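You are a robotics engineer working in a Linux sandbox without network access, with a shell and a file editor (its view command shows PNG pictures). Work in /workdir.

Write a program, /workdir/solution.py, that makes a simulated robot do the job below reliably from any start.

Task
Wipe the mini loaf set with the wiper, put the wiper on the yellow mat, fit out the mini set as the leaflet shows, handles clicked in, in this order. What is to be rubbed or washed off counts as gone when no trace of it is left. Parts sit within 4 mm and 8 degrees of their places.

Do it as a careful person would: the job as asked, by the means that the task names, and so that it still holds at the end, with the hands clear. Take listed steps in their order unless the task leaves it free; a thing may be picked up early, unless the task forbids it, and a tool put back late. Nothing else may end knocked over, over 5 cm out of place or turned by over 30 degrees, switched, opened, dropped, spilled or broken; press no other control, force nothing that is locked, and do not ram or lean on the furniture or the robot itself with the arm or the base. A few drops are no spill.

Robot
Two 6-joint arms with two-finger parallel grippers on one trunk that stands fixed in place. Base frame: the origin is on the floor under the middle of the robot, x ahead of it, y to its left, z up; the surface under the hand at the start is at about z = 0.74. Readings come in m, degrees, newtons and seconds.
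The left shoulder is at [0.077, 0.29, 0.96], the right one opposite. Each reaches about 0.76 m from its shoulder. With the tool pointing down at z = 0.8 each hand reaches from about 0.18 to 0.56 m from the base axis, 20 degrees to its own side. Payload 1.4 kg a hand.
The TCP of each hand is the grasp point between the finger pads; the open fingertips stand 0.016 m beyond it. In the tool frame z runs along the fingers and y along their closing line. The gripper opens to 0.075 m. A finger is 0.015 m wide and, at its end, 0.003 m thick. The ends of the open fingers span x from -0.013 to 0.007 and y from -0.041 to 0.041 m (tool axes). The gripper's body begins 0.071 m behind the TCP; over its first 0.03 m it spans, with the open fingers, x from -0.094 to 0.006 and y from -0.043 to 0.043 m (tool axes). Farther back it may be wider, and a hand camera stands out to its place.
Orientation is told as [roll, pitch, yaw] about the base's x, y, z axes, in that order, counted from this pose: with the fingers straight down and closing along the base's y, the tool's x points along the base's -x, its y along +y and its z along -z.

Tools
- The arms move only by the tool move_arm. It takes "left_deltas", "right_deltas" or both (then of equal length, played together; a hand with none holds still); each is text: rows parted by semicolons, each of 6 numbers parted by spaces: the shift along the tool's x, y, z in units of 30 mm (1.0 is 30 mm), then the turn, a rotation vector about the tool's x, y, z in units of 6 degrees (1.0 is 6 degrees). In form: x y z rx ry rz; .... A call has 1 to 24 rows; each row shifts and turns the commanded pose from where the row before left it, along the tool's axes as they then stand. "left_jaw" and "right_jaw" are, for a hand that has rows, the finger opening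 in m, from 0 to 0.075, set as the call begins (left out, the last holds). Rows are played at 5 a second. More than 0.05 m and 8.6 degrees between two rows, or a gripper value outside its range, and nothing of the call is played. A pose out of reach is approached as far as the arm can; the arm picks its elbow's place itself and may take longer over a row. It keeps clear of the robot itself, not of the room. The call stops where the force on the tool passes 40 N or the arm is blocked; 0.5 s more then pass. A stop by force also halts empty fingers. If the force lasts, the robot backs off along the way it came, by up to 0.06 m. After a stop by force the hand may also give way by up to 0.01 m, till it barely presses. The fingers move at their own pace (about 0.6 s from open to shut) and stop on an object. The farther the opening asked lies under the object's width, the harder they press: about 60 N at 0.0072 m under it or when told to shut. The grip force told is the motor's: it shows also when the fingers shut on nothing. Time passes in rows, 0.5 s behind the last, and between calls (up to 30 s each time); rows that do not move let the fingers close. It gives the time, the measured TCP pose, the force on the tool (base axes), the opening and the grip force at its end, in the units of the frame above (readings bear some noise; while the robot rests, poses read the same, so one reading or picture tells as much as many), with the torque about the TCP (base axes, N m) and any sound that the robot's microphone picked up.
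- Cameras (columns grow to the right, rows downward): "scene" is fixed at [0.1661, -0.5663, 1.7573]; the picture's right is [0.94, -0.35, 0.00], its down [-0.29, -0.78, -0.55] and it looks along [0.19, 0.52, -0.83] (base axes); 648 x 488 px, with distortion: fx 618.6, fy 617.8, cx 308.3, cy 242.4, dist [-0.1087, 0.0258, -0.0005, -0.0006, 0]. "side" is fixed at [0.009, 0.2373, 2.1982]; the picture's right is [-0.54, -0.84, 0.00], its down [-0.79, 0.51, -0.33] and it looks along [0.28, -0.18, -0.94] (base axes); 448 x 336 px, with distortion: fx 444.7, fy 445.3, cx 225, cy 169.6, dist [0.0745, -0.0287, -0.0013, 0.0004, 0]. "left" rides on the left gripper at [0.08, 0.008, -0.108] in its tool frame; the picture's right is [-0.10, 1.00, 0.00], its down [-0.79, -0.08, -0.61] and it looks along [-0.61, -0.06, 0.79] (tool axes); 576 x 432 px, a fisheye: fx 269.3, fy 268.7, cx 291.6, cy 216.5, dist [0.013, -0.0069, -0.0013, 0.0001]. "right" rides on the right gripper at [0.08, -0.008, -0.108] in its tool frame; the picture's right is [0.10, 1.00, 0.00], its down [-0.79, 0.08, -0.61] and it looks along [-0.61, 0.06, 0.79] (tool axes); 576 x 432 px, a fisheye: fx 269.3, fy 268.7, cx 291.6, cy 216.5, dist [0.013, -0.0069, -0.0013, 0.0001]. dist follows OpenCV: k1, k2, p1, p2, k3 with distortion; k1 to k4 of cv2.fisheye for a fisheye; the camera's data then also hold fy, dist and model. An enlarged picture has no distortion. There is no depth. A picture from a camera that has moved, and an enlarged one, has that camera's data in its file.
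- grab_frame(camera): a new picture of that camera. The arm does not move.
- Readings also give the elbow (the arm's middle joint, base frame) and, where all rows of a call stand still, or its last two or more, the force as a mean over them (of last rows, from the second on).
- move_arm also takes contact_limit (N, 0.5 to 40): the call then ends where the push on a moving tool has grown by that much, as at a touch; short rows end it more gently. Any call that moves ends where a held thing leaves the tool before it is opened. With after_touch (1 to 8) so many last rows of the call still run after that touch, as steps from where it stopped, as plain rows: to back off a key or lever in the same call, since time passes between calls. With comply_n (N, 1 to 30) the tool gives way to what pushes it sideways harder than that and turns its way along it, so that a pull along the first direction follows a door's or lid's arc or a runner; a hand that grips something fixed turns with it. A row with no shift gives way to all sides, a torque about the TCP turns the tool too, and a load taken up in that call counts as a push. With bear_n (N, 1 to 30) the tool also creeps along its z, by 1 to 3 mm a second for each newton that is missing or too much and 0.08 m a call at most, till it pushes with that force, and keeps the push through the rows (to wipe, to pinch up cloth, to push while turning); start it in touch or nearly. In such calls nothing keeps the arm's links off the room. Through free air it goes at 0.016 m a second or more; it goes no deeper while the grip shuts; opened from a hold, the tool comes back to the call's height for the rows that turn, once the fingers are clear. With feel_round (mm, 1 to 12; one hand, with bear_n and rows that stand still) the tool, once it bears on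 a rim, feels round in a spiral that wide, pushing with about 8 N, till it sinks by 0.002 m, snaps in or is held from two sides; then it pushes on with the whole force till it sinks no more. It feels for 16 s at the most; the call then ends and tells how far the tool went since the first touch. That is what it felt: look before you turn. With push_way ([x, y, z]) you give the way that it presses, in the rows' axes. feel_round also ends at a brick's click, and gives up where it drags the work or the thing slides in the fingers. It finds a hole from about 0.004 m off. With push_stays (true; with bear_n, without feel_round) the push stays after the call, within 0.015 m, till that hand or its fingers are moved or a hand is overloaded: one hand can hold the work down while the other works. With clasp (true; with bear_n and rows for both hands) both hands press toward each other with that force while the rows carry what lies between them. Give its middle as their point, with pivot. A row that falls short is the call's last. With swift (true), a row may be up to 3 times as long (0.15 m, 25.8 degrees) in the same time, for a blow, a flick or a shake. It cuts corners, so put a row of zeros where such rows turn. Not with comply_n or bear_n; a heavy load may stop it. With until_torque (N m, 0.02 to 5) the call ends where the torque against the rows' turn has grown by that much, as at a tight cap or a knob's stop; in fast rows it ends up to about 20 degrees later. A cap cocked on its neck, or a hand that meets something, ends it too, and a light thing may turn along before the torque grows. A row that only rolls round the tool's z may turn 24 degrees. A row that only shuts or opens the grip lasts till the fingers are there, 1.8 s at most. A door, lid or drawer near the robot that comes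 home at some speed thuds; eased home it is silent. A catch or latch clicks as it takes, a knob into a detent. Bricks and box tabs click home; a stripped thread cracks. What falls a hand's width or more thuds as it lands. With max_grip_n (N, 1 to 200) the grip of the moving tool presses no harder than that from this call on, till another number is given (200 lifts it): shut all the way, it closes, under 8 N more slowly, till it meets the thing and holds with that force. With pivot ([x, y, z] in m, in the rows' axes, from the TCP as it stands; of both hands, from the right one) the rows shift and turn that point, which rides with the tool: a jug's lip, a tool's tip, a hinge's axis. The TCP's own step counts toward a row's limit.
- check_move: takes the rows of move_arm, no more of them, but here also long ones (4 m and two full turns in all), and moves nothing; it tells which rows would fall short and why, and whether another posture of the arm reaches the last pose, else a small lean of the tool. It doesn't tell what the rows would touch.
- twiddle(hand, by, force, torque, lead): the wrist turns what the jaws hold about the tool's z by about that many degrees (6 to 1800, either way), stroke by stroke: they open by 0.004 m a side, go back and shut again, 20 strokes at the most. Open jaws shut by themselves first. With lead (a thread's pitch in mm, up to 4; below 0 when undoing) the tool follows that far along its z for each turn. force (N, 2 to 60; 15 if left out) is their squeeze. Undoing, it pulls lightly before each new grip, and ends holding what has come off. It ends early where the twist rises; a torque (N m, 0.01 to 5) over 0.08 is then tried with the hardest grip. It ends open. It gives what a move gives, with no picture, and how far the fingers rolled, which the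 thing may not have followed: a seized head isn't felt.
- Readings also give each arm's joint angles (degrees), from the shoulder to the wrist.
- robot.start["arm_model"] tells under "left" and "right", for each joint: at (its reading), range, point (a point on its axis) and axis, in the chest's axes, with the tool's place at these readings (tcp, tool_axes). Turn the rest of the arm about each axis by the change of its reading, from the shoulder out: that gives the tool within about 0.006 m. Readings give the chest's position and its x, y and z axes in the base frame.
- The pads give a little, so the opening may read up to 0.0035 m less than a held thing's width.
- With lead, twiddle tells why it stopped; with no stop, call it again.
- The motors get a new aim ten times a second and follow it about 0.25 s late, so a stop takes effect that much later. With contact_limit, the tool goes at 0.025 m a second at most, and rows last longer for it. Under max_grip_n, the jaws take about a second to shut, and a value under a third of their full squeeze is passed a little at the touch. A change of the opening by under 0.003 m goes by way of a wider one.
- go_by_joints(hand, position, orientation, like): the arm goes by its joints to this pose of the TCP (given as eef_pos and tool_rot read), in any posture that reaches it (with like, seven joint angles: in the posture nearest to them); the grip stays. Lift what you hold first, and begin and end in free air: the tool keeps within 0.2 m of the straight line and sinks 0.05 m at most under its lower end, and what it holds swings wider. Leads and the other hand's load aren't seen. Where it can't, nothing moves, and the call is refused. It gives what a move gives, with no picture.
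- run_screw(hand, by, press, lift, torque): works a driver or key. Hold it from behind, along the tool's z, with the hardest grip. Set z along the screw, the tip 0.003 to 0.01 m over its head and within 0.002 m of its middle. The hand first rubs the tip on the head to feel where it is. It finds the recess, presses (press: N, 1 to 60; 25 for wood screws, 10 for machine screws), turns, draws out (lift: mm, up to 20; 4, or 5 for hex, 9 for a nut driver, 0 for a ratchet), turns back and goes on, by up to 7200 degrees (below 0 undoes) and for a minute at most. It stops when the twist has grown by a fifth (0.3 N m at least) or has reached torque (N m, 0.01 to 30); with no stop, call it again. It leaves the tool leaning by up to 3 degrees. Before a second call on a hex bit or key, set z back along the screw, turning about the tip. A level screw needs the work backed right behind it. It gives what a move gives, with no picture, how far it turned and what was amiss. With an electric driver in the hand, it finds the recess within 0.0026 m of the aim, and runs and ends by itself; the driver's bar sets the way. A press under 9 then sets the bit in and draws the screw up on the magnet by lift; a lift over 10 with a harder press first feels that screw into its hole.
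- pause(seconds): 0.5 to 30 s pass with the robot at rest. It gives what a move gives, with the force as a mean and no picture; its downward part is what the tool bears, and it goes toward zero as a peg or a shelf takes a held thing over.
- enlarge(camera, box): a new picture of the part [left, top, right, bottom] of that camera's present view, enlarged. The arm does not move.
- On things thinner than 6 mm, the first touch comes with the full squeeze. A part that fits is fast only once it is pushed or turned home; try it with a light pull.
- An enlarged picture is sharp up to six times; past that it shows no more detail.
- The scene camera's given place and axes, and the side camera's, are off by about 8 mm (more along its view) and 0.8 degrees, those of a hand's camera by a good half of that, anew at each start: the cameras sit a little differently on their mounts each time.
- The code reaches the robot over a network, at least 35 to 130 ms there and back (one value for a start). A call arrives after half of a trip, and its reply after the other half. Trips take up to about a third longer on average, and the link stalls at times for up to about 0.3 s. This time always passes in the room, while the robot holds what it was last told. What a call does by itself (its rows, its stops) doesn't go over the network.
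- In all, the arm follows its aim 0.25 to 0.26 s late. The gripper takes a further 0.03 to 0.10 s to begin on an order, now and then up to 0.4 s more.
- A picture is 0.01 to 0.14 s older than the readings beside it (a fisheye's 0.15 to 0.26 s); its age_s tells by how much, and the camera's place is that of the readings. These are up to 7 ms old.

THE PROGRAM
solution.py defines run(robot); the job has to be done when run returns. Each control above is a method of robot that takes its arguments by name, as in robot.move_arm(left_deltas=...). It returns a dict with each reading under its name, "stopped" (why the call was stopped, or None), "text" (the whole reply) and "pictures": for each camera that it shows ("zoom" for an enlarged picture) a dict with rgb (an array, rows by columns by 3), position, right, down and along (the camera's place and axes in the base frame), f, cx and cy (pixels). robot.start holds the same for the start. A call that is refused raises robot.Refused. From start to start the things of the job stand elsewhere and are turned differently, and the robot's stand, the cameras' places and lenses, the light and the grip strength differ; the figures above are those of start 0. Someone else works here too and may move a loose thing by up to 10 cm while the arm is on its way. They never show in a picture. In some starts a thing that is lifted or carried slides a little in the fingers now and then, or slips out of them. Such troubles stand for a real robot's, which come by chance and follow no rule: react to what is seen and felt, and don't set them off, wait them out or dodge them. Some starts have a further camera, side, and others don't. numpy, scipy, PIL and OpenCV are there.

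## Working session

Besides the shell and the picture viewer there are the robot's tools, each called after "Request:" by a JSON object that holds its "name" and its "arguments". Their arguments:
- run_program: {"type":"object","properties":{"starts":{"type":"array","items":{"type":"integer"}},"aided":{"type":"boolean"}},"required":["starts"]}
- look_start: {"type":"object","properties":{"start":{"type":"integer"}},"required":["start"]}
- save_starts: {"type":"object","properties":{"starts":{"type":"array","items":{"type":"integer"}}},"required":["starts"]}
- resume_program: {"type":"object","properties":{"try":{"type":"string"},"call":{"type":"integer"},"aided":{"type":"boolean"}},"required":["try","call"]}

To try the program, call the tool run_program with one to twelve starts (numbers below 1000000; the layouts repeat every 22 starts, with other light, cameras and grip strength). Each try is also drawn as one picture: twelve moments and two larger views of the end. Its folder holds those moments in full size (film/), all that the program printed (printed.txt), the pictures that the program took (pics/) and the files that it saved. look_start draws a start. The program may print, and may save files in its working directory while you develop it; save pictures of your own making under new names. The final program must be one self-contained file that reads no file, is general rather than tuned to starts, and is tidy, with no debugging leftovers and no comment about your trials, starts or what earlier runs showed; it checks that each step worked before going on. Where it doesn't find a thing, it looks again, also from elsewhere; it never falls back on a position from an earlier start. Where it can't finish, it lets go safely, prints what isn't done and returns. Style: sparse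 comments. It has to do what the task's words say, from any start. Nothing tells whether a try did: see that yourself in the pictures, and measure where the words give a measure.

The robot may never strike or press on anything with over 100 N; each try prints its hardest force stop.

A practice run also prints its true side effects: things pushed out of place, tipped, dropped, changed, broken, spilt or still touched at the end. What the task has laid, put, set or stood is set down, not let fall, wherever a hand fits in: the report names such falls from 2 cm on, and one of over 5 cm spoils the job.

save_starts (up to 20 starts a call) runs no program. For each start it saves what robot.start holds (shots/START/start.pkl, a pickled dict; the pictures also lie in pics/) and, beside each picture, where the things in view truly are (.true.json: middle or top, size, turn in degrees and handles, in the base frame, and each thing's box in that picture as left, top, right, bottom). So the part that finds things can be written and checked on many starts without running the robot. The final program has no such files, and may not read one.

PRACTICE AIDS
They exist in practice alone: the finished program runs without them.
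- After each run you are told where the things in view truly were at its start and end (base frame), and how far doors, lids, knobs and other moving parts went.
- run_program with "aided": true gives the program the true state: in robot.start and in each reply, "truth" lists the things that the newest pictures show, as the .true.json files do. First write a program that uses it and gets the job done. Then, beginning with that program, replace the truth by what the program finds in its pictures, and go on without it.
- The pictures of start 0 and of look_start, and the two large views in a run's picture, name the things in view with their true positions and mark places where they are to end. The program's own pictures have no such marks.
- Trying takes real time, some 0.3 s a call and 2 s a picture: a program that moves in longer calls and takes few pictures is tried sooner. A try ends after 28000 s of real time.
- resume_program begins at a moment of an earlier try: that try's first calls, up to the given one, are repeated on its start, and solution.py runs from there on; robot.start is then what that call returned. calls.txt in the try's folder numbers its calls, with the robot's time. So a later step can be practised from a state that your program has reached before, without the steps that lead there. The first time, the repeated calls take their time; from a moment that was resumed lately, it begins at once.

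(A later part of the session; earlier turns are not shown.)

View /workdir/tmp/a.png

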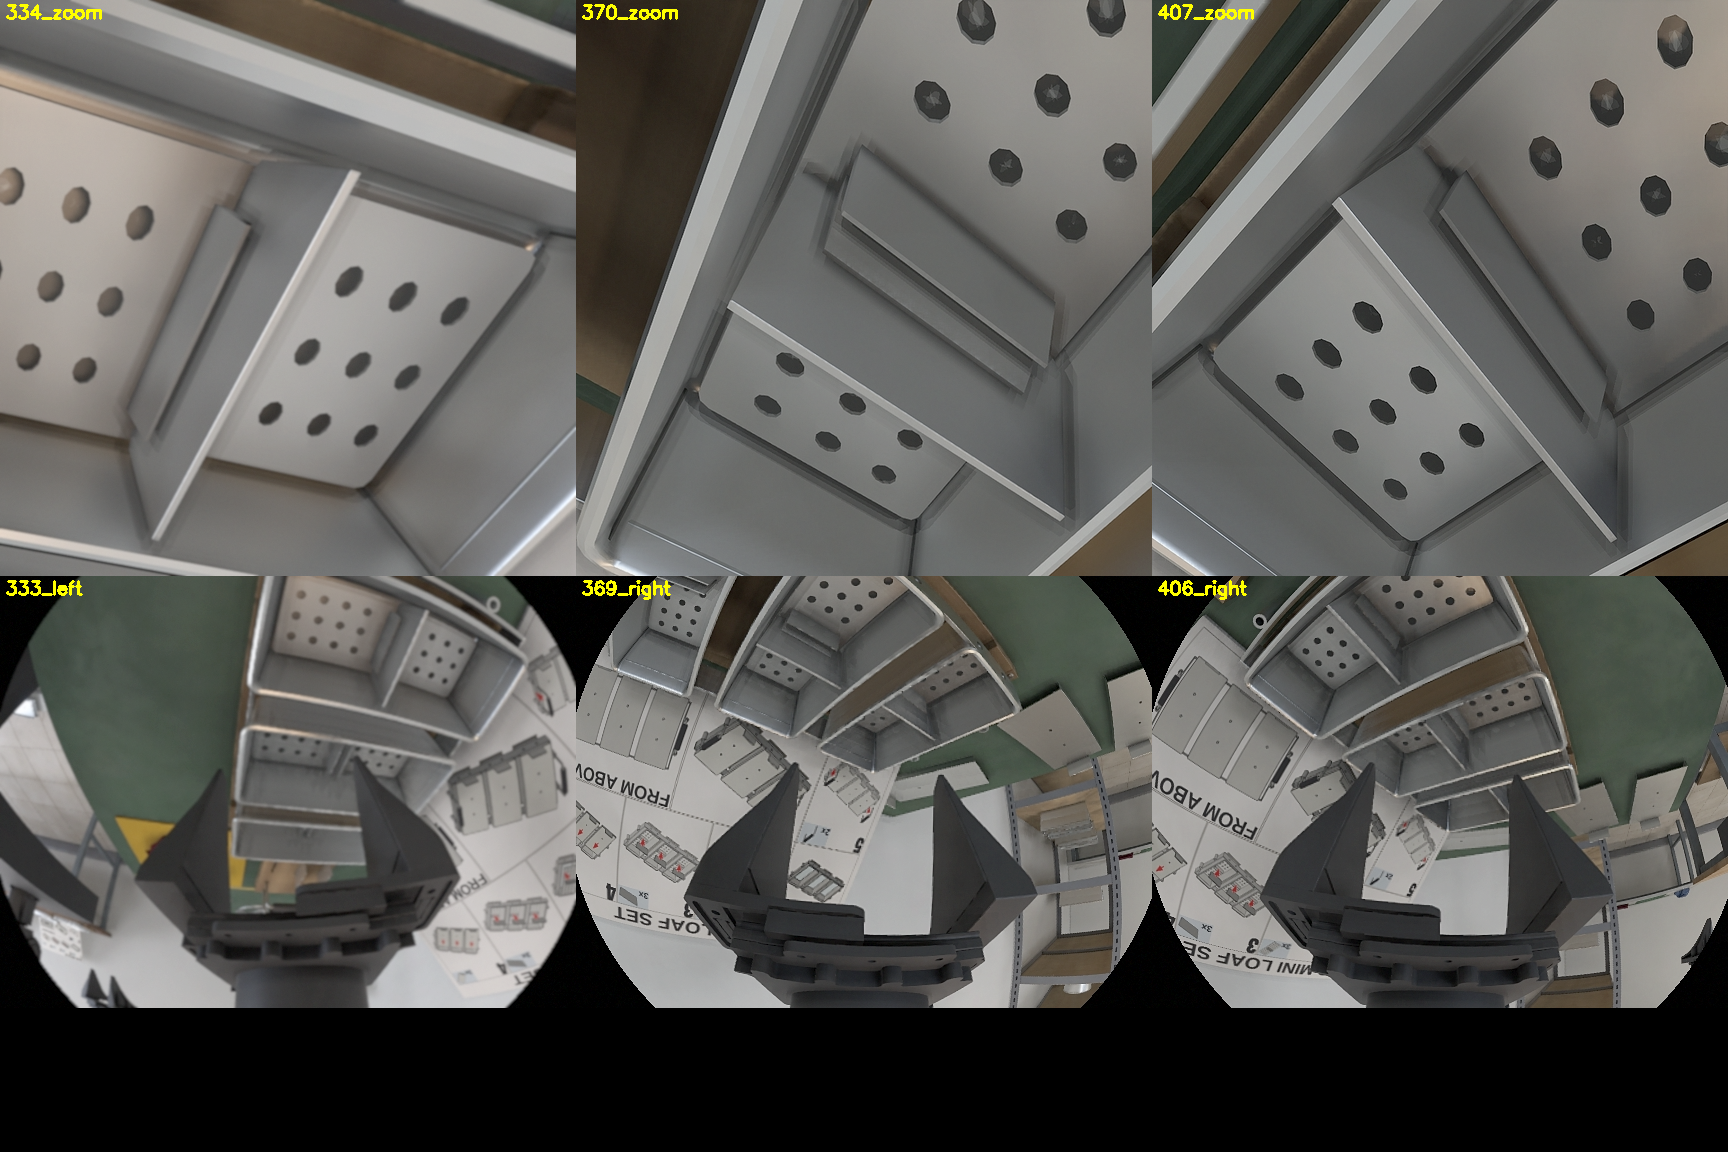

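```bash
cd /workdir; cat src/h_hands.py; cat src/d_belief.py
```

```text
# ---------------------------------------------------------------- moving things

STILL = np.eye(4)[None]
LIFT = offset(z=np.array([0, 22, 50]))
SLANTS = offset(z=9) @ offset(R=turn('y', np.array([0, -3, 3, -6, 6]))) @ offset(z=-9)
PARKING = {side: tool([0.16, 0.525 * side, 0.98], 66 * side, 5) for side in (-1, 1)}
UP = np.array([0.0, 0.0, 1.0])


class Place:
    """Poses for a thing in a holder's frame, the shifts on the way there, the slants at which it may be put there,
    how deep in mm it sinks into a slot or socket, and by how many degrees it may lean in it."""

    def __init__(self, holder, poses, steps=LIFT, slants=STILL, depth=0.0, play=4):
        self.holder, self.poses, self.steps, self.slants, self.depth, self.play = holder, poses, steps, slants, depth, play

    @property
    def origin(self):
        return np.eye(4) if self.holder is None else self.holder.pose

    def holds(self, thing):
        if thing.place is None or isinstance(thing.holder, Arm):
            return False
        misses = (gap(self.origin @ pose @ offset(z=12), thing.pose @ offset(z=12)) for pose in self.poses)
        return any(mm < 3.6 and deg < self.play for mm, deg in misses)


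class Route:
    """An arm and a grip that take a thing, slanted as given, to a pose of a place."""

    def __init__(self, cost, thing, arm=None, grips=None, grip=None, start=None, place=None, pose=None, end=None):
        self.cost, self.thing, self.arm, self.grips, self.grip = cost, thing, arm, grips, grip
        self.start, self.place, self.pose, self.end = start, place, pose, end
        self.source = thing.stance

    def at(self, x=0.0, y=0.0, z=0.0):
        """The tool's pose with the thing shifted by so many mm from its place."""
        return self.place.origin @ offset(x, y, z) @ self.pose @ self.end @ inv(self.thing.place)

    def miss(self):
        """The thing's shift from its place in mm."""
        return (inv(self.place.origin) @ self.thing.pose - self.pose)[:3, 3] / MM

    def engaged(self):
        """Whether a lid is on its rim or a handle in its sockets already."""
        return self.place.holder is not None and np.all(np.abs(self.miss()) < [150 if self.thing.kind is LID else 4, 4, 4])


class Hands(Cell):

    def travel(self, arm, goal, jaw=None):
        """Goes by the joints, with the shoulder raised as far as what lies between asks for."""
        if not arm.held and jaw is None:
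            jaw = arm.width
        if goal is not PARKING[arm.side]:
            self.park(*(other for other in self.arms if other is not arm))
        room, (centres, radii) = self.room(), hand_balls(max(arm.width, jaw or 0))
        if arm.held:
            load = apply(arm.held.place, np.r_[arm.held.shape.P[::4], arm.held.shape.corners().reshape(-1, 3)])
            centres, radii = np.r_[centres, load], np.r_[radii, np.zeros(len(load))]
        a, b, t = arm.meant, arm.angles(goal)[0], np.linspace(0, 1, 41)[:, None]
        ways = []
        for lift in np.radians([0, 3, 6, 10, 15, 22]):
            wait = min(0.12, lift)
            way = a + (b - a) * np.clip((t - wait) / (1 - 2 * wait), 0, 1)
            way[:, 1:2] -= lift * np.minimum(1, np.minimum(t, 1 - t) / 0.2)
            poses = arm.placed(way)
            clear = room.clearance(apply(poses, centres), radii)
            need = np.min([clear[i] + 0.25 * norm(poses[:, :3, 3] - poses[i, :3, 3], axis=1) / MM for i in (0, -1)], 0)
            ways.append((min(0, (clear - np.minimum(need, 22) + 2).min()), way, poses))
            if ways[-1][0] == 0:
                break
        _, way, poses = max(ways, key=lambda found: found[0])
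        note('travel', arm.name, 'lifts', [round(float(w[0])) for w in ways], goal[:3, 3] * 1000)  # dev
        rows = np.cumsum([0] + [max(*np.divide(gap(A, B), (36, 7.2)), 1e-6) for A, B in zip(poses, poses[1:])])
        share = np.linspace(0, 1, int(rows[-1] * 1.1) + 3)[1:]
        share -= 0.08 / np.pi * np.sin(2 * np.pi * share)
        path = np.transpose([np.interp(share * rows[-1], rows, joint) for joint in way.T])
        if arm.adrift and room.clearance(apply(arm.pose, centres), radii) > 20:
            arm.regain()
        for _ in range(3):
            if arm.play(path, jaw=jaw):
                break
            self.check(arm)
            path = path[norm(path - arm.q, axis=1).argmin():]
        self.check(arm)

    def park(self, *arms):
        for arm in arms:
            if not arm.parked:
                self.travel(arm, PARKING[arm.side])
                arm.parked = True

    def check(self, arm):
        """Raises Astray where the fingers have nothing between them any more."""
        if arm.held and (arm.width < 0.4 * arm.grip_width or 'left the tool' in arm.heard):
            note('SLIPPED', arm.held.name, arm.width, arm.held.pose[:3, 3] * 1000)  # dev
            raise Astray(arm.held)

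    def overlooks(self, points, count, *own):
        """Brings a hand's camera over points, which may be a thing's own, each time to another spot; yields its arm."""
        points, room = points[np.linspace(0, len(points) - 1, 24).astype(int)], self.room()
        x, y, z = grid((-150, -110, -75, -40, 0), (-70, -35, 0, 35, 70), (150, 185, 220))
        spots, costs, poses = points.mean(0) + np.c_[x, y, z] * MM, [], []
        turns = tips(0, 0, 0, *grid(np.arange(-90, 91, 18), (-5, 3, 12, 22, 32)))[:, :3, :3]
        for arm in self.arms:
            T = frame(spots[:, None], turns) @ frame(-arm.eye[:3, 3])
            cost = room.strain(arm, T, 0.075, 10) + 1.5 * np.abs(arm.angles(T)[0] - arm.meant).max(-1) + arm.parked
            fine = np.isfinite(cost)
            P = apply(inv(T[fine] @ arm.eye), points)
            behind = hidden(P.reshape(-1, 3), apply(inv(arm.eye), gripper_faces(0.075))).reshape(P.shape[:2])
            cost[fine] += 60 * (behind | ~arm.lens.in_sight(P, 12)).mean(1)
            costs.append(cost)
            poses.append(T)
        blocked = np.array([hidden(points - spot, self.cover(frame(spot), *own)).mean() for spot in spots])
        costs = np.array(costs) + (60 * blocked + ((x + 50) / 60) ** 2 + (y / 45) ** 2)[:, None]
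        for _ in range(count):
            a, s, t = np.unravel_index(costs.argmin(), costs.shape)
            if not np.isfinite(costs.min()):
                return
            note('overlook', self.arms[a].name, '%.1f' % costs.min(), x[s], y[s], z[s], round(yaw_of(poses[a][s, t] @ HALF_TURN)))  # dev
            self.travel(self.arms[a], poses[a][s, t], 0.075)
            yield self.arms[a]
            costs[:, norm(spots[:, :2] - spots[s, :2], axis=1) < 0.068] += 30

    def lookouts(self, near=None):
        """Pictures from one place after the other, each with the area worth searching."""
        self.park(*self.arms)
        for camera in self.fixed:
            yield self.picture(camera), BENCH
        spots = np.transpose(grid((0.38, 0.58), (-0.32, -0.1, 0.12, 0.34)))
        for x, y in sorted(spots, key=lambda spot: 0 if near is None else norm(spot - near[:2])):
            arm = self.left if y > 0 else self.right
            self.travel(arm, tool([0.16 + 0.6 * x, y, 0.9], -20 * arm.side * (abs(y) < 0.2), 50 * x - 19), 0.075)
            view = self.picture(arm)
            if self.set.place is not None:
                self.see(view, self.set)
            yield view, around((x, y), 0.2)

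    def find(self, things, near=None):
        for view, area in self.lookouts(near):
            for kind in dict.fromkeys(thing.kind for thing in things):
                lost = [thing for thing in things if thing.kind is kind and thing.place is None]
                if lost and (kind is SET or self.set.place is not None):
                    self.search(view, lost, area)
            if self.mat is None and self.set.place is not None:
                self.search_mat(view)
            if self.mat and all(thing.place is not None for thing in things):
                return True
        return False

    def free_seats(self, kind):
        return [seat for seat in self.seats[kind] if not any(seat.holds(thing) for thing in self.known() if thing.kind is kind)]

    def drop(self, thing):
        """Gives a thing up for lost, and takes the hand that held it away."""
        arm = thing.holder
        self.lose(thing)
        if isinstance(arm, Arm):
            arm.line(arm.pose, free=False, jaw=arm.grip_width + 0.02)
            arm.line(backed(arm.pose, 60))

    def scene(self):
        self.park(*self.arms)
        view = self.picture(self.fixed[0])
        self.see(view, self.set)
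        view.camera = view.eye.camera
        return view

    def trace(self, thing, last):
        """Poses that a thing may have come to from its last one, the likeliest first."""
        kind, change, found = thing.kind, changes(self.before, self.scene()), []
        for spot in self.leads(change, apply(last, kind.shape.P.mean(0))):
            views = []
            for arm in self.overlooks(level_grid(around(spot, 0.05), spot[2], 0.02).reshape(-1, 3), 3):
                views.append(self.picture(arm))
                self.see(views[-1], self.set)
                views[-1].camera = arm.camera
            keep_case(self, thing, last, spot, change, views)  # dev
            guesses = [(0.2 * (seat.depth > 0), seat.origin @ seat.poses[0]) for seat in self.free_seats(kind)] + [(0, last)]
            guesses = [(favour, T) for favour, T in guesses if norm((T[:3, 3] - spot)[:2]) < 0.1]
            for favour, T in guesses + [(0, T) for T in landings(views, change, kind, last, spot, self.room())]:
                score, new, T = self.weigh(views, change, kind, T)
                note('trace', spot * 1000, '%.2f %.2f %.1f' % (score, new, favour), mmdeg(inv(flat(0, 0)) @ T).round(1))  # dev
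                if score > kind.least - 0.1:
                    found.append((score + 0.4 * new + favour, T))
        return [T for _, T in sorted(found, key=lambda pair: -pair[0])]

    def recover(self, thing):
        """Finds a thing again that has slipped, has been moved or has missed its place."""
        last = thing.pose
        self.drop(thing)
        seats = self.free_seats(thing.kind)
        for T in self.trace(thing, last)[:3]:
            self.put(thing, T, carried(spread(1.5, 1.5), frame(thing.shape.P.mean(0))))
            if any(self.look(arm, thing) for arm in self.overlooks(thing.points(), 2, thing)):
                break
            self.lose(thing)
        if thing.place is None and not self.find([thing], last[:3, 3]):
            raise Stuck('a %s is nowhere to be seen' % thing.name)
        thing.traced = True
        for seat in seats:
            if seat.holds(thing):
                self.put(thing, inv(seat.origin) @ thing.pose, spread(0.7, 0.7), seat.holder)
        note('RECOVERED', thing.name, thing.holder and thing.holder.name, mmdeg(inv(flat(0, 0)) @ thing.pose))  # dev

    def toil(self, arm, thing, place, room):
        """The cost of each grip at each pose of a place, and the slant that goes with it."""
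        ways, costs = place.origin @ place.steps @ (place.poses[:, None] @ place.slants)[:, :, None], []
        for grips in thing.kind.grips:
            poses = ways @ grips.poses[:, None, None, None]
            if thing.kind is HANDLE:
                poses = np.concatenate([poses, backed(poses[..., :1, :, :], np.array([[20], [45]]))], -3)
            costs.append(room.strain(arm, poses, grips.opening).max(-1) + grips.cost[:, None, None] / 2)
        cost = np.concatenate(costs) + (np.degrees(np.arccos(place.slants[:, 2, 2])) / 3) ** 2
        return cost.min(-1), cost.argmin(-1)

    def plan(self, thing, goal, stands=()):
        """The best route to the goal, or the first of two that lead there by way of a stand."""
        room, grips = self.room(thing), [(grips, pose) for grips in thing.kind.grips for pose in grips.poses]
        here = Place(None, thing.stance[None], LIFT, SLANTS if thing.slotted else STILL)
        out, into = ([self.toil(arm, thing, place, room) for arm in self.arms] for place in (here, goal))
        take, bring = (np.array([cost.min(1) for cost, _ in ends]) for ends in (out, into))
        best = Route(np.inf, thing)
        for place in (goal, *stands):
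            there = into if place is goal else [self.toil(arm, thing, place, room) for arm in self.arms]
            costs = np.array([cost for cost, _ in there])
            total = take[..., None] + costs
            if place is not goal:
                detour = norm((place.origin @ place.poses - thing.pose)[:, :2, 3], axis=1)
                total += 6 + (bring[..., None] + costs).min((0, 1)) + detour
            if total.size and total.min() < best.cost:
                a, g, p = np.unravel_index(total.argmin(), total.shape)
                best = Route(total.min(), thing, self.arms[a], *grips[g], here.slants[out[a][1][g, 0]],
                             place, place.poses[p], place.slants[there[a][1][g, p]])
            if not np.isfinite(take).any():
                break
        return best

    def on_bench(self, thing, poses):
        """Whether a thing at these poses keeps to the ground that the job's things took up at the start."""
        P = apply(poses, thing.shape.corners().reshape(-1, 3))
        return (P[..., :2] @ self.bounds[:, :2].T + self.bounds[:, 2]).max((1, 2)) < 0.02

    def stands(self, thing):
        """Places where a thing can be put down to be gripped anew."""
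        kind = thing.kind
        seats = self.free_seats(kind) if kind in (DIVIDER, HANDLE) else []
        if kind is DIVIDER or seats and thing.holder:
            return seats
        xs, turns = ((0.33, 0.36, 0.39), 90) if kind is HANDLE else (np.arange(0.3, 0.62, 0.03), 22.5)
        poses = flat(*grid(xs, np.arange(-0.2, 0.5, 0.045), np.arange(-180, 180, turns))) @ kind.rest
        poses = poses[self.on_bench(thing, poses)]
        poses = poses[Room(self.known(thing), 0).clearance(apply(poses, thing.shape.P[::3])) > 14]
        return [Place(None, poses, LIFT[::2])] + seats

    def grasp(self, route):
        """Closes the fingers on a thing; False where it stands so differently that the route has to be planned anew."""
        arm, thing, grips = route.arm, route.thing, route.grips
        self.travel(arm, backed(thing.stance @ route.start @ route.grip, 45), grips.opening)
        if thing.holder is None:
            self.doubt(thing, carried(spread([4, 4, 0.4], [0.5, 0.5, 2]), frame(R=thing.pose[:3, :3].T)))
        if not self.look(arm, thing, *{thing.holder} - {None, self.set}) and not thing.traced:
            raise Astray(thing)
        if np.any(np.greater(gap(route.source, thing.stance), (14, 8))):
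            return False
        route.source, thing.traced = thing.stance, False
        pose = thing.stance @ route.start @ route.grip
        arm.reach(backed(pose, 20), 3)
        arm.reach(pose, 1.8)
        note('grip at', mmdeg(inv(pose) @ arm.pose), arm.force)  # dev
        if grips.sink:
            arm.line(backed(pose, -grips.sink), free=False)
        arm.jaws(0, max_grip_n=grips.newtons)
        note('shut', thing.name, arm.width, mmdeg(inv(pose) @ arm.pose))  # dev
        if not max(0.4 * grips.width, grips.width - 0.01) < arm.width < grips.width + 0.003:
            arm.jaws(grips.opening)
            arm.line(backed(pose, 50))
            raise Astray(thing)
        # the pads square the thing up; it keeps only its shift and turn in their plane
        slip, seated = untwist(inv(arm.pose) @ thing.pose @ route.grip) * [1, 0, 1, 0, 1, 0], thing.holder is not None
        self.put(thing, twist(slip) @ inv(route.grip), spread(0.1, 0.1), arm)
        self.doubt_grip(thing, 1)
        arm.grip_width, arm.heard = grips.width, ''
        if seated and thing.kind is HANDLE:
            # leaning legs would jam in their holes
            route.source = upright(route.source @ offset(z=7)) @ offset(z=-7)
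            arm.line(route.source @ inv(thing.place), step=6, free=False)
        return True

    def carry(self, route, goal):
        """Lifts the thing, takes it to a pose of the tool and looks how it sits in the fingers there."""
        arm = route.arm
        start = arm.placed(arm.meant)
        for z, step in ((22, 8), (50, 15)):
            arm.line(raised(start, z), step=step)
            self.check(arm)
        self.travel(arm, goal)
        self.look_held(arm)

    def doubt_grip(self, thing, mm):
        """Allows for sliding and turning between the pads, and for rolling where the thing is round."""
        self.doubt(thing, carried(spread([mm, 0.15, mm], [0.3, 1.3 * mm, 0.3]), inv(thing.place) @ offset(z=10)))
        if thing.kind is HANDLE:
            self.doubt(thing, carried(spread(0, [1.3 * mm, 0, 0]), offset(z=BAR_Z)))

    def look_held(self, arm):
        for mm in (1, 6):
            self.doubt_grip(arm.held, mm)
            seen = self.look(arm, arm.held)
            self.check(arm)
            if seen:
                return

    def release(self, route, cov):
        """Lets the thing go at its place and draws the hand up."""
        arm = route.arm
        arm.line(arm.pose, step=8, free=False)
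        arm.jaws(route.grips.opening)
        self.put(route.thing, route.pose, cov, route.place.holder)
        arm.line(backed(arm.pose, 20), backed(arm.pose, 48), step=12)

    def inspect(self, arm, thing):
        """Looks at a thing that was put down; what lies in a tin shows only from above."""
        if (thing.holder is not self.set or thing.kind in (LID, HANDLE)) and self.look(arm, thing):
            return
        if not any(self.look(other, thing) for other in self.overlooks(thing.points(), 2, thing)):
            raise Astray(thing)

    def drag(self, lid, newtons):
        """Draws a lid within reach, with two fingertips pressed on its top; False where there is no way."""
        room, opening, shares = self.room(lid), 0.05, (0, 0.33, 0.67, 1)
        x, yaw, lean = grid((-20, 10, 35, 60), np.arange(-180, 180, 15), (20, 30, 38, 45))
        touches = tips(x, 0, 9.4 + 6 * np.sin(np.radians(lean)), yaw, lean)
        touches = touches[(np.abs(apply(touches, [[0, 0.03, 0.016], [0, -0.03, 0.016]])[..., 0]) < 0.075).all(1)]
        dx, dy, spin = grid(np.arange(-300, 0, 30), np.arange(-90, 91, 30), (-30, 0, 30))
        ways = offset(np.outer(dx, shares), np.outer(dy, shares)) @ upright(lid.pose)
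        ways = ways @ offset(R=turn('z', np.outer(spin, shares)))
        clear = Room(self.known(lid), 0).clearance(apply(ways, lid.shape.P[::3]))
        fine = (clear[:, 1:] > np.minimum(clear[:, :1], 12) - 1).all(1) & self.on_bench(lid, ways[:, -1])
        if not fine.any():
            return False
        ways, effort, found = ways[fine], (np.hypot(dx, dy) / 60 + np.abs(spin) / 30)[fine], []
        for arm in self.arms:
            after = self.toil(arm, lid, Place(None, ways[:, -1], LIFT[::2]), room)[0].min(0)
            cost = room.strain(arm, ways @ touches[:, None, None], opening).max(-1) + 3 * after + effort
            cost += norm(touches[:, :2, 3], axis=1)[:, None] / 0.04
            t, w = np.unravel_index(cost.argmin(), cost.shape)
            found.append((cost[t, w], arm, touches[t], ways[w]))
        cost, arm, touch, way = min(found, key=lambda entry: entry[0])
        note('DRAG', arm.name, cost, apply(touch, [0, 0, 0.016]) * 1000, 180 - tilt_of(touch), way[0, :2, 3] * 1000, way[-1, :2, 3] * 1000, yaw_of(way[0]), yaw_of(way[-1]))  # dev
        if not np.isfinite(cost):
            return False
        self.travel(arm, raised(way[0] @ touch, 45), opening)
        self.doubt(lid, spread([4, 4, 0], [0, 0, 2]))
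        if not self.look(arm, lid):
            raise Astray(lid)
        if gap(way[0], lid.pose)[0] < 12:
            arm.line(raised(way[0] @ touch, 4), step=12)
            for share in (0.3, 1):
                arm.line(way[0] @ touch, step=4, free=False, force=-share * newtons * UP)
            note('drag press', arm.force, (arm.pose - way[0] @ touch)[:3, 3] * 1000)  # dev
            start, pull = arm.pose, unit(way[-1, :3, 3] - way[0, :3, 3])
            arm.line(*way[1:] @ touch, step=10, free=False, force=newtons * (0.3 * pull - UP))
            note('dragged', arm.force, (arm.pose - way[-1] @ touch)[:3, 3] * 1000)  # dev
            moved = arm.pose @ inv(start) @ way[0]
            self.put(lid, flat(*moved[:2, 3], yaw_of(moved)), spread([8, 8, 0.3], [0.1, 0.1, 5]))
            arm.line(arm.pose, free=False)
            arm.line(raised(arm.pose, 60))
            self.inspect(arm, lid)
        return True


# ---------------------------------------------------------------- what is known

class Belief:
    """One Gaussian over the errors of the arms, the cameras and the things."""

    def __init__(self):
        self.cov, self.parts = np.zeros((0, 0)), []

    def renew(self, part, cov):
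        if part not in self.parts:
            part.slots = np.arange(len(cov)) + len(self.cov)
            self.cov = np.pad(self.cov, (0, len(cov)))
            self.parts.append(part)
        self.cov[part.slots], self.cov[:, part.slots] = 0, 0
        self.loosen(part.slots, cov)

    def loosen(self, slots, cov, keep=1.0):
        self.cov[slots] *= keep
        self.cov[:, slots] *= keep
        self.cov[np.ix_(slots, slots)] += cov

    def slope(self, predict, parts):
        H, back = np.zeros((6, len(self.cov))), inv(predict())
        for part in parts:
            for slot, step in zip(part.slots, 1e-6 * np.eye(len(part.slots))):
                part.nudge(step)
                H[:, slot] = untwist(back @ predict()) / 1e-6
                part.nudge(-step)
        return H

    def measure(self, predict, parts, noise, fitter):
        """Gives the expected pose and its covariance to fitter and takes up the fit that it returns."""
        prior, H = predict(), self.slope(predict, parts)
        link = self.cov @ H.T
        S = H @ link + 1e-14 * np.eye(6)
        fit = fitter(prior, S + noise)
        if fit:
            weigh = inv(S + noise)
            goal = prior @ twist(S @ weigh @ untwist(inv(prior) @ fit.T))
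            for _ in range(3):
                step = link @ np.linalg.solve(S, untwist(inv(predict()) @ goal))
                for part in self.parts:
                    part.nudge(step[part.slots])
            gain = link @ weigh
            self.cov -= gain @ (S + noise - fit.cov) @ gain.T
        return fit


class Thing:
    """A rigid thing. Its place is in the frame of what holds it (an arm, another thing or the base); None when lost."""

    def __init__(self, kind):
        self.kind, self.name, self.shape = kind, kind.name, kind.shape
        self.place = self.holder = None
        self.done = self.traced = self.clicked = False

    @property
    def pose(self):
        return self.place if self.holder is None else self.holder.pose @ self.place

    @property
    def slotted(self):
        return self.kind is DIVIDER and self.holder is not None and tilt_of(self.place) < 15

    @property
    def stance(self):
        """Its pose, less the lean that a slot allows."""
        return upright(self.pose @ offset(z=9)) @ offset(z=-9) if self.slotted else self.pose

    def points(self):
        return apply(self.pose, self.shape.P)

    def nudge(self, step):
        if self.place is not None:
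            self.place = self.place @ twist(step)


class FixedCamera:
    def __init__(self, name, picture, belief):
        self.name, self.lens = name, View(picture)
        self.camera = self.lens.told
        belief.renew(self, spread([6, 6, 12], 0.6))

    def nudge(self, step):
        self.camera = self.camera @ twist(step)

    def faces(self):
        return NO_FACES
```

```bash
cd /workdir; sed -n 135,206p src/j_job.py; cat src/f_kinds.py src/g_cell.py; cat mk; cat w/r1.py; ls w
```

```text
        if not route.engaged():
            self.carry(route, nose(-74, 0, 24))
            if not any(hook(x, side) for x, side in ((-74, 1), (-74, -1), (-76, 1), (-71, -1), (-72, 1))):
                return False
        ahead = nose_at()[0]
        way = [nose(x, 0, z, dip) for x, z, dip in ((-20, -3, 0.5), (30, -2, 0)) if x > ahead]
        arm.line(*way, nose(NOSE + 8, 0, 0, 0), step=10, free=False)
        for beyond in (16, 26):
            if nose_at()[0] < NOSE - 1.5:
                arm.line(nose(NOSE + beyond, 0, 0, 0), step=6, free=False)
        route.pose = route.pose @ offset(min(nose_at()[0] - NOSE + 1.5, 0))
        self.release(route, IN_SET)
        self.doubt(self.set, SET_PLAY)
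        return True

    def click_handle(self, route):
        arm = route.arm
        if not route.engaged() and not self.enter(route):
            return False
        for newtons in (3, 6, 9, 13, 18, 24):
            if 'snap' in arm.heard or self.press(route, -2, newtons=newtons) < -12:
                break
        if 'snap' not in arm.heard and route.miss()[2] < -12:
            arm.line(arm.pose, free=False)
            return False
        self.release(route, IN_SET)
        # one that stays put under the hardest push without a sound had clicked in before
        route.thing.clicked = arm.heard.rfind('snap') >= arm.heard.rfind('pop')
        return True

    def choose(self, things, goal):
        routes = [self.plan(thing, goal) for thing in things]
        route = min(routes, key=lambda route: route.cost)
        if route.cost > 6 and not (route.arm and route.engaged()):
            routes = [self.plan(thing, goal, self.stands(thing)) for thing in things]
            route = min(routes, key=lambda route: route.cost)
        note_route(route, routes, goal)  # dev
        return route

    def fit(self, things, goal, insert):
        """Brings one of the things to the goal and sees to it that it sits there."""
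        self.before = self.scene()
        for attempt in range(14):
            things = [thing for thing in things if not thing.done]
            for thing in things:
                if goal.holds(thing) and (thing.clicked or thing.kind is not HANDLE):
                    note('SITS', thing.name, min((mmdeg(inv(goal.origin @ T) @ thing.pose) for T in goal.poses), key=norm))  # dev
                    thing.done = True
                    return
            try:
                route = self.choose(things, goal)
                if route.cost > 14 and route.thing.kind is LID:
                    if self.drag(min(things, key=lambda lid: lid.pose[0, 3]), min(9 + 4 * attempt, 20)):
                        continue
                if not route.arm:
                    break
                if self.grasp(route):
                    self.route = route; checkpoint(self, 'grasped')  # dev
                    things = [route.thing]
                    if not (insert if route.place is goal else self.set_down)(route):
                        self.put_back(route)
                    self.inspect(route.arm, route.thing)
            except Astray as astray:
                self.recover(astray.thing)
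        raise Stuck('a %s does not go to its place' % things[0].name)

    def fit_all(self, things, goals, spare, insert):
        self.seats[things[0].kind] = goals + spare
        for goal in goals:
            if not any(thing.done and goal.holds(thing) for thing in things):
                self.fit(things, goal, insert)



# ---------------------------------------------------------------- kinds of things

HALF_TURN = offset(R=turn('z', 180))
ON_TABLE = spread([3, 3, 0.3], [0.1, 0.1, 2])


class Grips:
    """Tool poses in a thing's frame, with their cost, the opening to come with, the width to be held, the squeeze,
    and by how many mm the fingertips go on to find what the thing lies on."""

    def __init__(self, poses, cost, opening, width, newtons=200, sink=0):
        self.poses, self.cost, self.opening, self.width, self.newtons, self.sink = poses, cost, opening, width, newtons, sink


class Kind:
    """A shape with the turns to try when it is sought, the ways to hold it, and how it lies when it has fallen."""

    def __init__(self, name, shape, yaws=None, grips=(), rest=np.eye(4), least=0.55):
        self.name, self.shape, self.yaws, self.grips, self.rest, self.least = name, shape, yaws, grips, rest, least


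def plate_grips(x, heights, shifts, leans, opening, thickness):
    """Grips from above on the faces of an upright plate that faces along x."""
    z, shift, lean, way = grid(heights, shifts, leans, (-1, 1))
    cost = ((lean - 20) / 16) ** 2 + shift / 12 + (z - min(heights)) / 6
    return Grips(tips(x, way * shift, z, 90 * way, lean), cost, opening, thickness)


def edge_grips():
    """Grips across a divider's upper corners."""
    lean, yaw = grid((15, 25, 35), (0, 180))
    return Grips(tips(0, 0, 40, yaw, lean) @ offset(z=10), 3 + ((lean - 20) / 16) ** 2, 0.075, 0.0625)


def bar_grips(rolls, depths, shifts, opening, sink):
    """Grips on a handle's bar, rolled about it to either side, with the fingers reaching so far past its middle."""
    shift, lean, roll, depth, way = grid(shifts, (15, 28, 38, 46), np.union1d(rolls, np.negative(rolls)), depths, (-1, 1))
    past = depth - 6 * np.sin(np.radians(lean))
    x = way * (shift + past * np.tan(np.radians(lean)))
    poses = offset(z=BAR_Z, R=turn('x', roll)) @ tips(x, 0, -past, 90 - 90 * way, lean)
    cost = ((lean - 25) / 18) ** 2 + np.minimum(((np.abs(roll) - 15) / 30) ** 2, 4) - shift / 20 + 4 * np.maximum(7 - depth, 0)
    return Grips(poses, cost, opening, 0.0146, 25, sink)


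SQUARE, HALF_ROUND, ROUND = np.arange(-24, 25, 3), np.arange(-90, 90, 4), np.arange(-180, 180, 6)
SET = Kind('loaf set', set_shape(), SQUARE, least=0.4)
RACK = Kind('rack', rack_shape(), SQUARE, least=0.45)
FLOOR = Kind('false floor', floor_shape(), HALF_ROUND, [plate_grips(0, (13, 16), (0, 9), (12, 20, 27, 33), 0.03, 0.009)])
DIVIDER = Kind('divider', divider_shape(), ROUND,
               [plate_grips(0, (26, 29), (0, 10), (12, 20, 28, 35, 41), 0.024, 0.0016), edge_grips()],
               offset(-20, 0, 0.8, turn('y', 90)))
LID = Kind('lid', lid_shape(), HALF_ROUND, [plate_grips(-82.3, (15.5,), (0,), (8, 16, 25, 34, 41), 0.024, 0.0024)])
HANDLE = Kind('handle', handle_shape(), ROUND,
              [bar_grips((0, 20, 35, 45, 55), (15,), (0, -10), 0.029, 0),
               bar_grips(np.arange(64, 105, 8), (2, 3.5, 4.8, 6), (0,), 0.024, 3)],
              offset(0, 35, 1.2, turn('x', 84)), 0.42)
CLOTH = Kind('wiper', block_shape(60, 60, -10, 85))


def reddish(rgb):
    r, g, b = np.moveaxis(rgb.astype(float) + 3, -1, 0)
    return (r > 1.65 * g) & (r > 1.3 * b) & (b > 0.75 * g)


def yellowish(rgb):
    r, g, b = np.moveaxis(rgb.astype(float) + 3, -1, 0)
    return (g > 1.65 * b) & (r > g) & (r < 1.65 * g)


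def largest_patch(mask, least, thin=3):
    """The largest patch of a mask once its thin parts are gone; None if it has too few cells."""
    labels = ndimage.label(ndimage.binary_opening(mask, np.ones((thin, thin))))[0]
    sizes = np.bincount(labels.ravel(), minlength=2)[1:]
    return labels == sizes.argmax() + 1 if sizes.max() >= least else None


# ---------------------------------------------------------------- looking

BENCH = np.array([0.24, 0.78, -0.48, 0.56])


class Astray(Exception):
    """A thing is not where it was thought to be."""

    def __init__(self, thing):
        self.thing = thing


class Stuck(Exception):
    """The job cannot go on."""


class Cell:
    """The robot, its cameras and the things that they have shown."""

    def __init__(self, robot):
        self.robot, self.belief, self.things = robot, Belief(), []
        self.left, self.right = self.arms = [Arm(robot, name, self.belief) for name in ('left', 'right')]
        self.fixed = [FixedCamera(name, robot.start['pictures'][name], self.belief)
                      for name in ('scene', 'side') if name in robot.start['pictures']]
        self.set, self.rack, self.cloth, self.mat = Thing(SET), Thing(RACK), Thing(CLOTH), None
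        self.floors, self.dividers, self.lids = ([Thing(kind) for _ in range(3)] for kind in (FLOOR, DIVIDER, LID))
        self.handles = [Thing(HANDLE), Thing(HANDLE)]
        self.seats, self.bounds, self.before = {}, None, None

    def known(self, *but):
        return [thing for thing in self.things if thing.place is not None and thing not in but]

    def room(self, *but):
        return Room([thing for thing in self.known(*but) if not isinstance(thing.holder, Arm)])

    def put(self, thing, place, cov, holder=None):
        thing.place, thing.holder = place, holder
        self.belief.renew(thing, cov)
        for arm in self.arms:
            arm.held = thing if holder is arm else None if arm.held is thing else arm.held
        if thing not in self.things:
            self.things.append(thing)

    def lose(self, thing):
        self.put(thing, None, ON_TABLE)
        thing.done = thing.clicked = False

    def doubt(self, thing, cov):
        self.belief.loosen(thing.slots, cov)

    def picture(self, eye, points=None):
        """A new picture; with points in the base frame, an enlarged one round them."""
        reply = None
        if not all(arm.rested for arm in self.arms):
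            rest = self.robot.pause(seconds=0.5)
            for arm in self.arms:
                arm.read(rest)
                arm.rested = True
        if points is not None:
            P = apply(inv(eye.camera), points)
            uv = eye.lens.project(P[eye.lens.in_sight(P)])
            if len(uv):
                size = np.array([eye.lens.w, eye.lens.h])
                half = np.clip(np.ptp(uv, axis=0).max() / 2 + 12, 40, 160)
                middle = np.clip((uv.min(0) + uv.max(0)) / 2, half, size - half)
                reply = self.robot.enlarge(camera=eye.name, box=[int(v) for v in (*middle - half, *middle + half)])
        reply = reply or self.robot.grab_frame(camera=eye.name)
        view = View(reply['pictures'].get('zoom') or reply['pictures'][eye.name])
        view.eye, view.camera, view.cover = eye, eye.camera, eye.faces()
        return view

    def cover(self, camera, *but):
        back = inv(camera)
        return np.concatenate([NO_FACES] + [apply(back @ other.pose, other.shape.faces) for other in self.known(*but)])

    def see(self, view, thing):
        """Fits a thing to a picture and learns from it; None where it doesn't show as expected."""
        eye, cover, shape = view.eye, self.cover(view.eye.camera, thing), thing.shape

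        def fitter(prior, cov):
            fit = locate(view, shape, prior, cov, cover)
            good = fit.score > thing.kind.least and fit.count > 24 and fit.off < 6
            note_fit(self, view, thing, shape, prior, fit, cover, good)  # dev
            return fit if good else None

        noise = spread(0.5, 0.2) if view.fisheye else spread(0.2, 0.1)
        parts = {eye, thing, thing.holder or thing}
        return self.belief.measure(lambda: inv(eye.camera) @ thing.pose, parts, noise, fitter)

    def see_fingers(self, view):
        arm = view.eye

        def fitter(prior, cov):
            fit = locate(view, finger_shape(arm.width), prior, cov)
            note('fingers', arm.name, 'score %.2f off %.1f' % (fit.score, fit.off), mmdeg(inv(prior) @ fit.T))  # dev
            return fit if fit.score > 0.5 else None

        view.cover = NO_FACES
        self.belief.measure(lambda: inv(arm.eye), [arm], spread(0.3, 0.15), fitter)
        view.cover = arm.faces()

    def look(self, arm, thing, *others):
        """Learns from a wide picture of the set and the things, then from a close one of the first."""
        view = self.picture(arm)
        for other in (self.set, *others):
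            self.see(view, other)
        wide = self.see(view, thing)
        return bool(self.see(self.picture(arm, thing.points()), thing) or wide)

    def search(self, view, lost, area):
        """Looks for lost things of one kind on the table, and enters those that a close picture bears out."""
        eye, kind, shape = view.eye, lost[0].kind, lost[0].shape
        taken = [box for thing in self.known() for box in apply(thing.pose, thing.shape.corners())]
        rough = carried(spread([4, 4, 2], [1, 1, 2.5]), inv(kind.rest))
        level = carried(spread([15, 15, 0.3], [0.1, 0.1, 3]), inv(kind.rest))

        def judge(picture, T):
            fit = locate(picture, shape, inv(eye.camera) @ T, rough, self.cover(eye.camera), tries=2)
            T = eye.camera @ fit.T @ inv(kind.rest)
            return (2 * fit.score + fit.tab) / 3 * (fit.count > 40), flat(*T[:2, 3], yaw_of(T)) @ kind.rest

        def free(T):
            return Room(self.known(self.mat), 0).clearance(apply(T @ inv(kind.rest), [[0, 0, 0.003]])) > 10

        found = sightings(view, eye.camera, shape, flat(0, 0) @ kind.rest, area, kind.yaws, taken, 3 + 3 * len(lost))
        ranked = sorted((judge(view, T) for T in found if free(T)), key=lambda pair: -pair[0])
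        for score, T in ranked:
            if lost and score > kind.least - 0.1 and free(T):
                close = view if kind is SET else self.picture(eye, apply(T, shape.P))
                turns = (T, T @ HALF_TURN) if kind is LID else (T,)
                score, T = max((judge(close, pose) for pose in turns), key=lambda pair: pair[0])
                note('search', eye.name, kind.name, '%.2f' % score, T[:2, 3] * 1000, '%.0f' % yaw_of(T))  # dev
                if score > kind.least + 0.05:
                    self.put(lost[0], T, level)
                    if self.see(close, lost[0]):
                        lost = lost[1:]
                    else:
                        self.lose(lost[0])

    def plan_view(self, view, z, area=BENCH, cell=2 * MM):
        """Points of a level grid, their colours, and which of them the picture has."""
        points = level_grid(area, z, cell)
        return (points, *view.colours(apply(inv(view.eye.camera), points)))

    def search_mat(self, view):
        points, rgb, shown = self.plan_view(view, TABLE + 4 * MM)
        both = ndimage.binary_closing(shown & (yellowish(rgb) | reddish(rgb)), np.ones((5, 5)))
        patch = largest_patch(both, 5000, 9)
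        if patch is not None:
            centre, size, yaw = cv2.minAreaRect((points[patch, :2] / MM).astype(np.float32))
            note('mat', view.eye.name, np.round(centre), np.round(size), round(yaw))  # dev
            if min(size) > 150 and max(size) < 260:
                self.mat = Thing(Kind('mat', block_shape(size[0] / 2, size[1] / 2, 0, 4)))
                self.put(self.mat, flat(*np.multiply(centre, MM), yaw), ON_TABLE)

    def cloth_cells(self, view):
        """Where the picture shows the cloth, as points at about its height."""
        for z in (10, 40):
            points, rgb, shown = self.plan_view(view, TABLE + z * MM)
            patch = largest_patch(shown & reddish(rgb), 350)
            if patch is None:
                return None
            if np.any(np.abs(apply(inv(self.set.pose), points[patch].mean(0))[:2]) > [0.08, 0.15]):
                break
        return points[patch]

    def leads(self, change, point):
        """Spots near a point where a picture has changed most, and the point itself."""
        ground = level_grid(around(point, 0.3), 0.0, 5 * MM)
        ground[..., 2] = np.minimum(self.room().heights(ground), TABLE + 0.045) + 8 * MM
        amount, shown = change.colours(apply(inv(change.camera), ground))
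        away, spots = norm(ground[..., :2] - point[:2], axis=-1), []
        weight = ndimage.gaussian_filter(amount * shown * (ground[..., 0] > BENCH[0]), 4) * np.exp(-away / 0.3)
        while len(spots) < 2 and weight.max() > 0.05:
            spots.append(ground.reshape(-1, 3)[weight.argmax()])
            weight *= norm((ground - spots[-1])[..., :2], axis=-1) > 0.065
        if all(norm((spot - point)[:2]) > 0.04 for spot in spots):
            spots.append(ground.reshape(-1, 3)[away.argmin()])
        return spots

    def weigh(self, views, change, kind, T):
        """Fits a guessed pose to pictures; gives the share of edges met, how new the place looks, and the pose."""
        cov, fits = carried(spread(2.5, 3), frame(kind.shape.P.mean(0))), []
        for view in views * 2:
            fits.append(locate(view, kind.shape, inv(view.camera) @ T, cov, self.cover(view.camera), 2))
            T, cov = view.camera @ fits[-1].T, fits[-1].cov + spread(0.7, 0.3)
        fits, P = fits[len(views):], apply(T, kind.shape.P)
        twin = any(other.kind is kind and norm(other.points().mean(0) - P.mean(0)) < 0.006 for other in self.known())
        score = sum(fit.score * fit.count for fit in fits) / (sum(fit.count for fit in fits) + 15)
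        return 0 if twin else score, change.colours(apply(inv(change.camera), P)[None])[0].mean(), T
#!/bin/bash
cd /workdir
if [ "$1" = final ]; then cat src/[a-y]_*.py | grep -v '# dev$' > solution.py; else cat src/[a-z]_*.py "$@" > solution.py; fi
python3 -m py_compile solution.py && wc -l solution.py


def run(robot):
    staged(robot, ['survey', 'wipe', 'fit_floors', 'fit_dividers', 'fit_lids', 'fit_handles', 'review', 'withdraw', lambda job: snap(job, 'end', job.set.points())])
a.png
b.png
ba.pkl
c1.py
c2.py
c3.py
c4.py
c5.py
c6.py
c7.py
c8.py
cal.py
cal2.py
cases.py
cen.py
check.py
common.py
d1.py
e1.py
e2.py
e3.py
e4.py
e5.py
e6.py
ends.py
f1.py
f2.py
f3.py
f4.py
f5.py
fcam.pkl
fcam2.pkl
fcam3.pkl
h1.py
h2.py
h3.py
h4.py
k1.py
k2.py
k3.py
k4.py
kp.py
kp2.py
land.py
m0.png
m1.png
m126.py
mv.py
mv2.py
mv3.py
o1.txt
o2.txt
offs.py
p1.py
par.pkl
r1.py
r2.py
r3.py
r4.py
r5.py
r6.py
r7.py
rs.py
s1.py
s2.py
s3.py
s4.py
s5.py
sab.py
sablog.py
slips.py
st1.py
stain.py
stain2.py
sum.sh
surveyfit.pkl
t1.py
t2.py
t3.py
t35.py
t4.py
t40.py
t5.py
t6.py
t7.py
tins.py
wide.py
```

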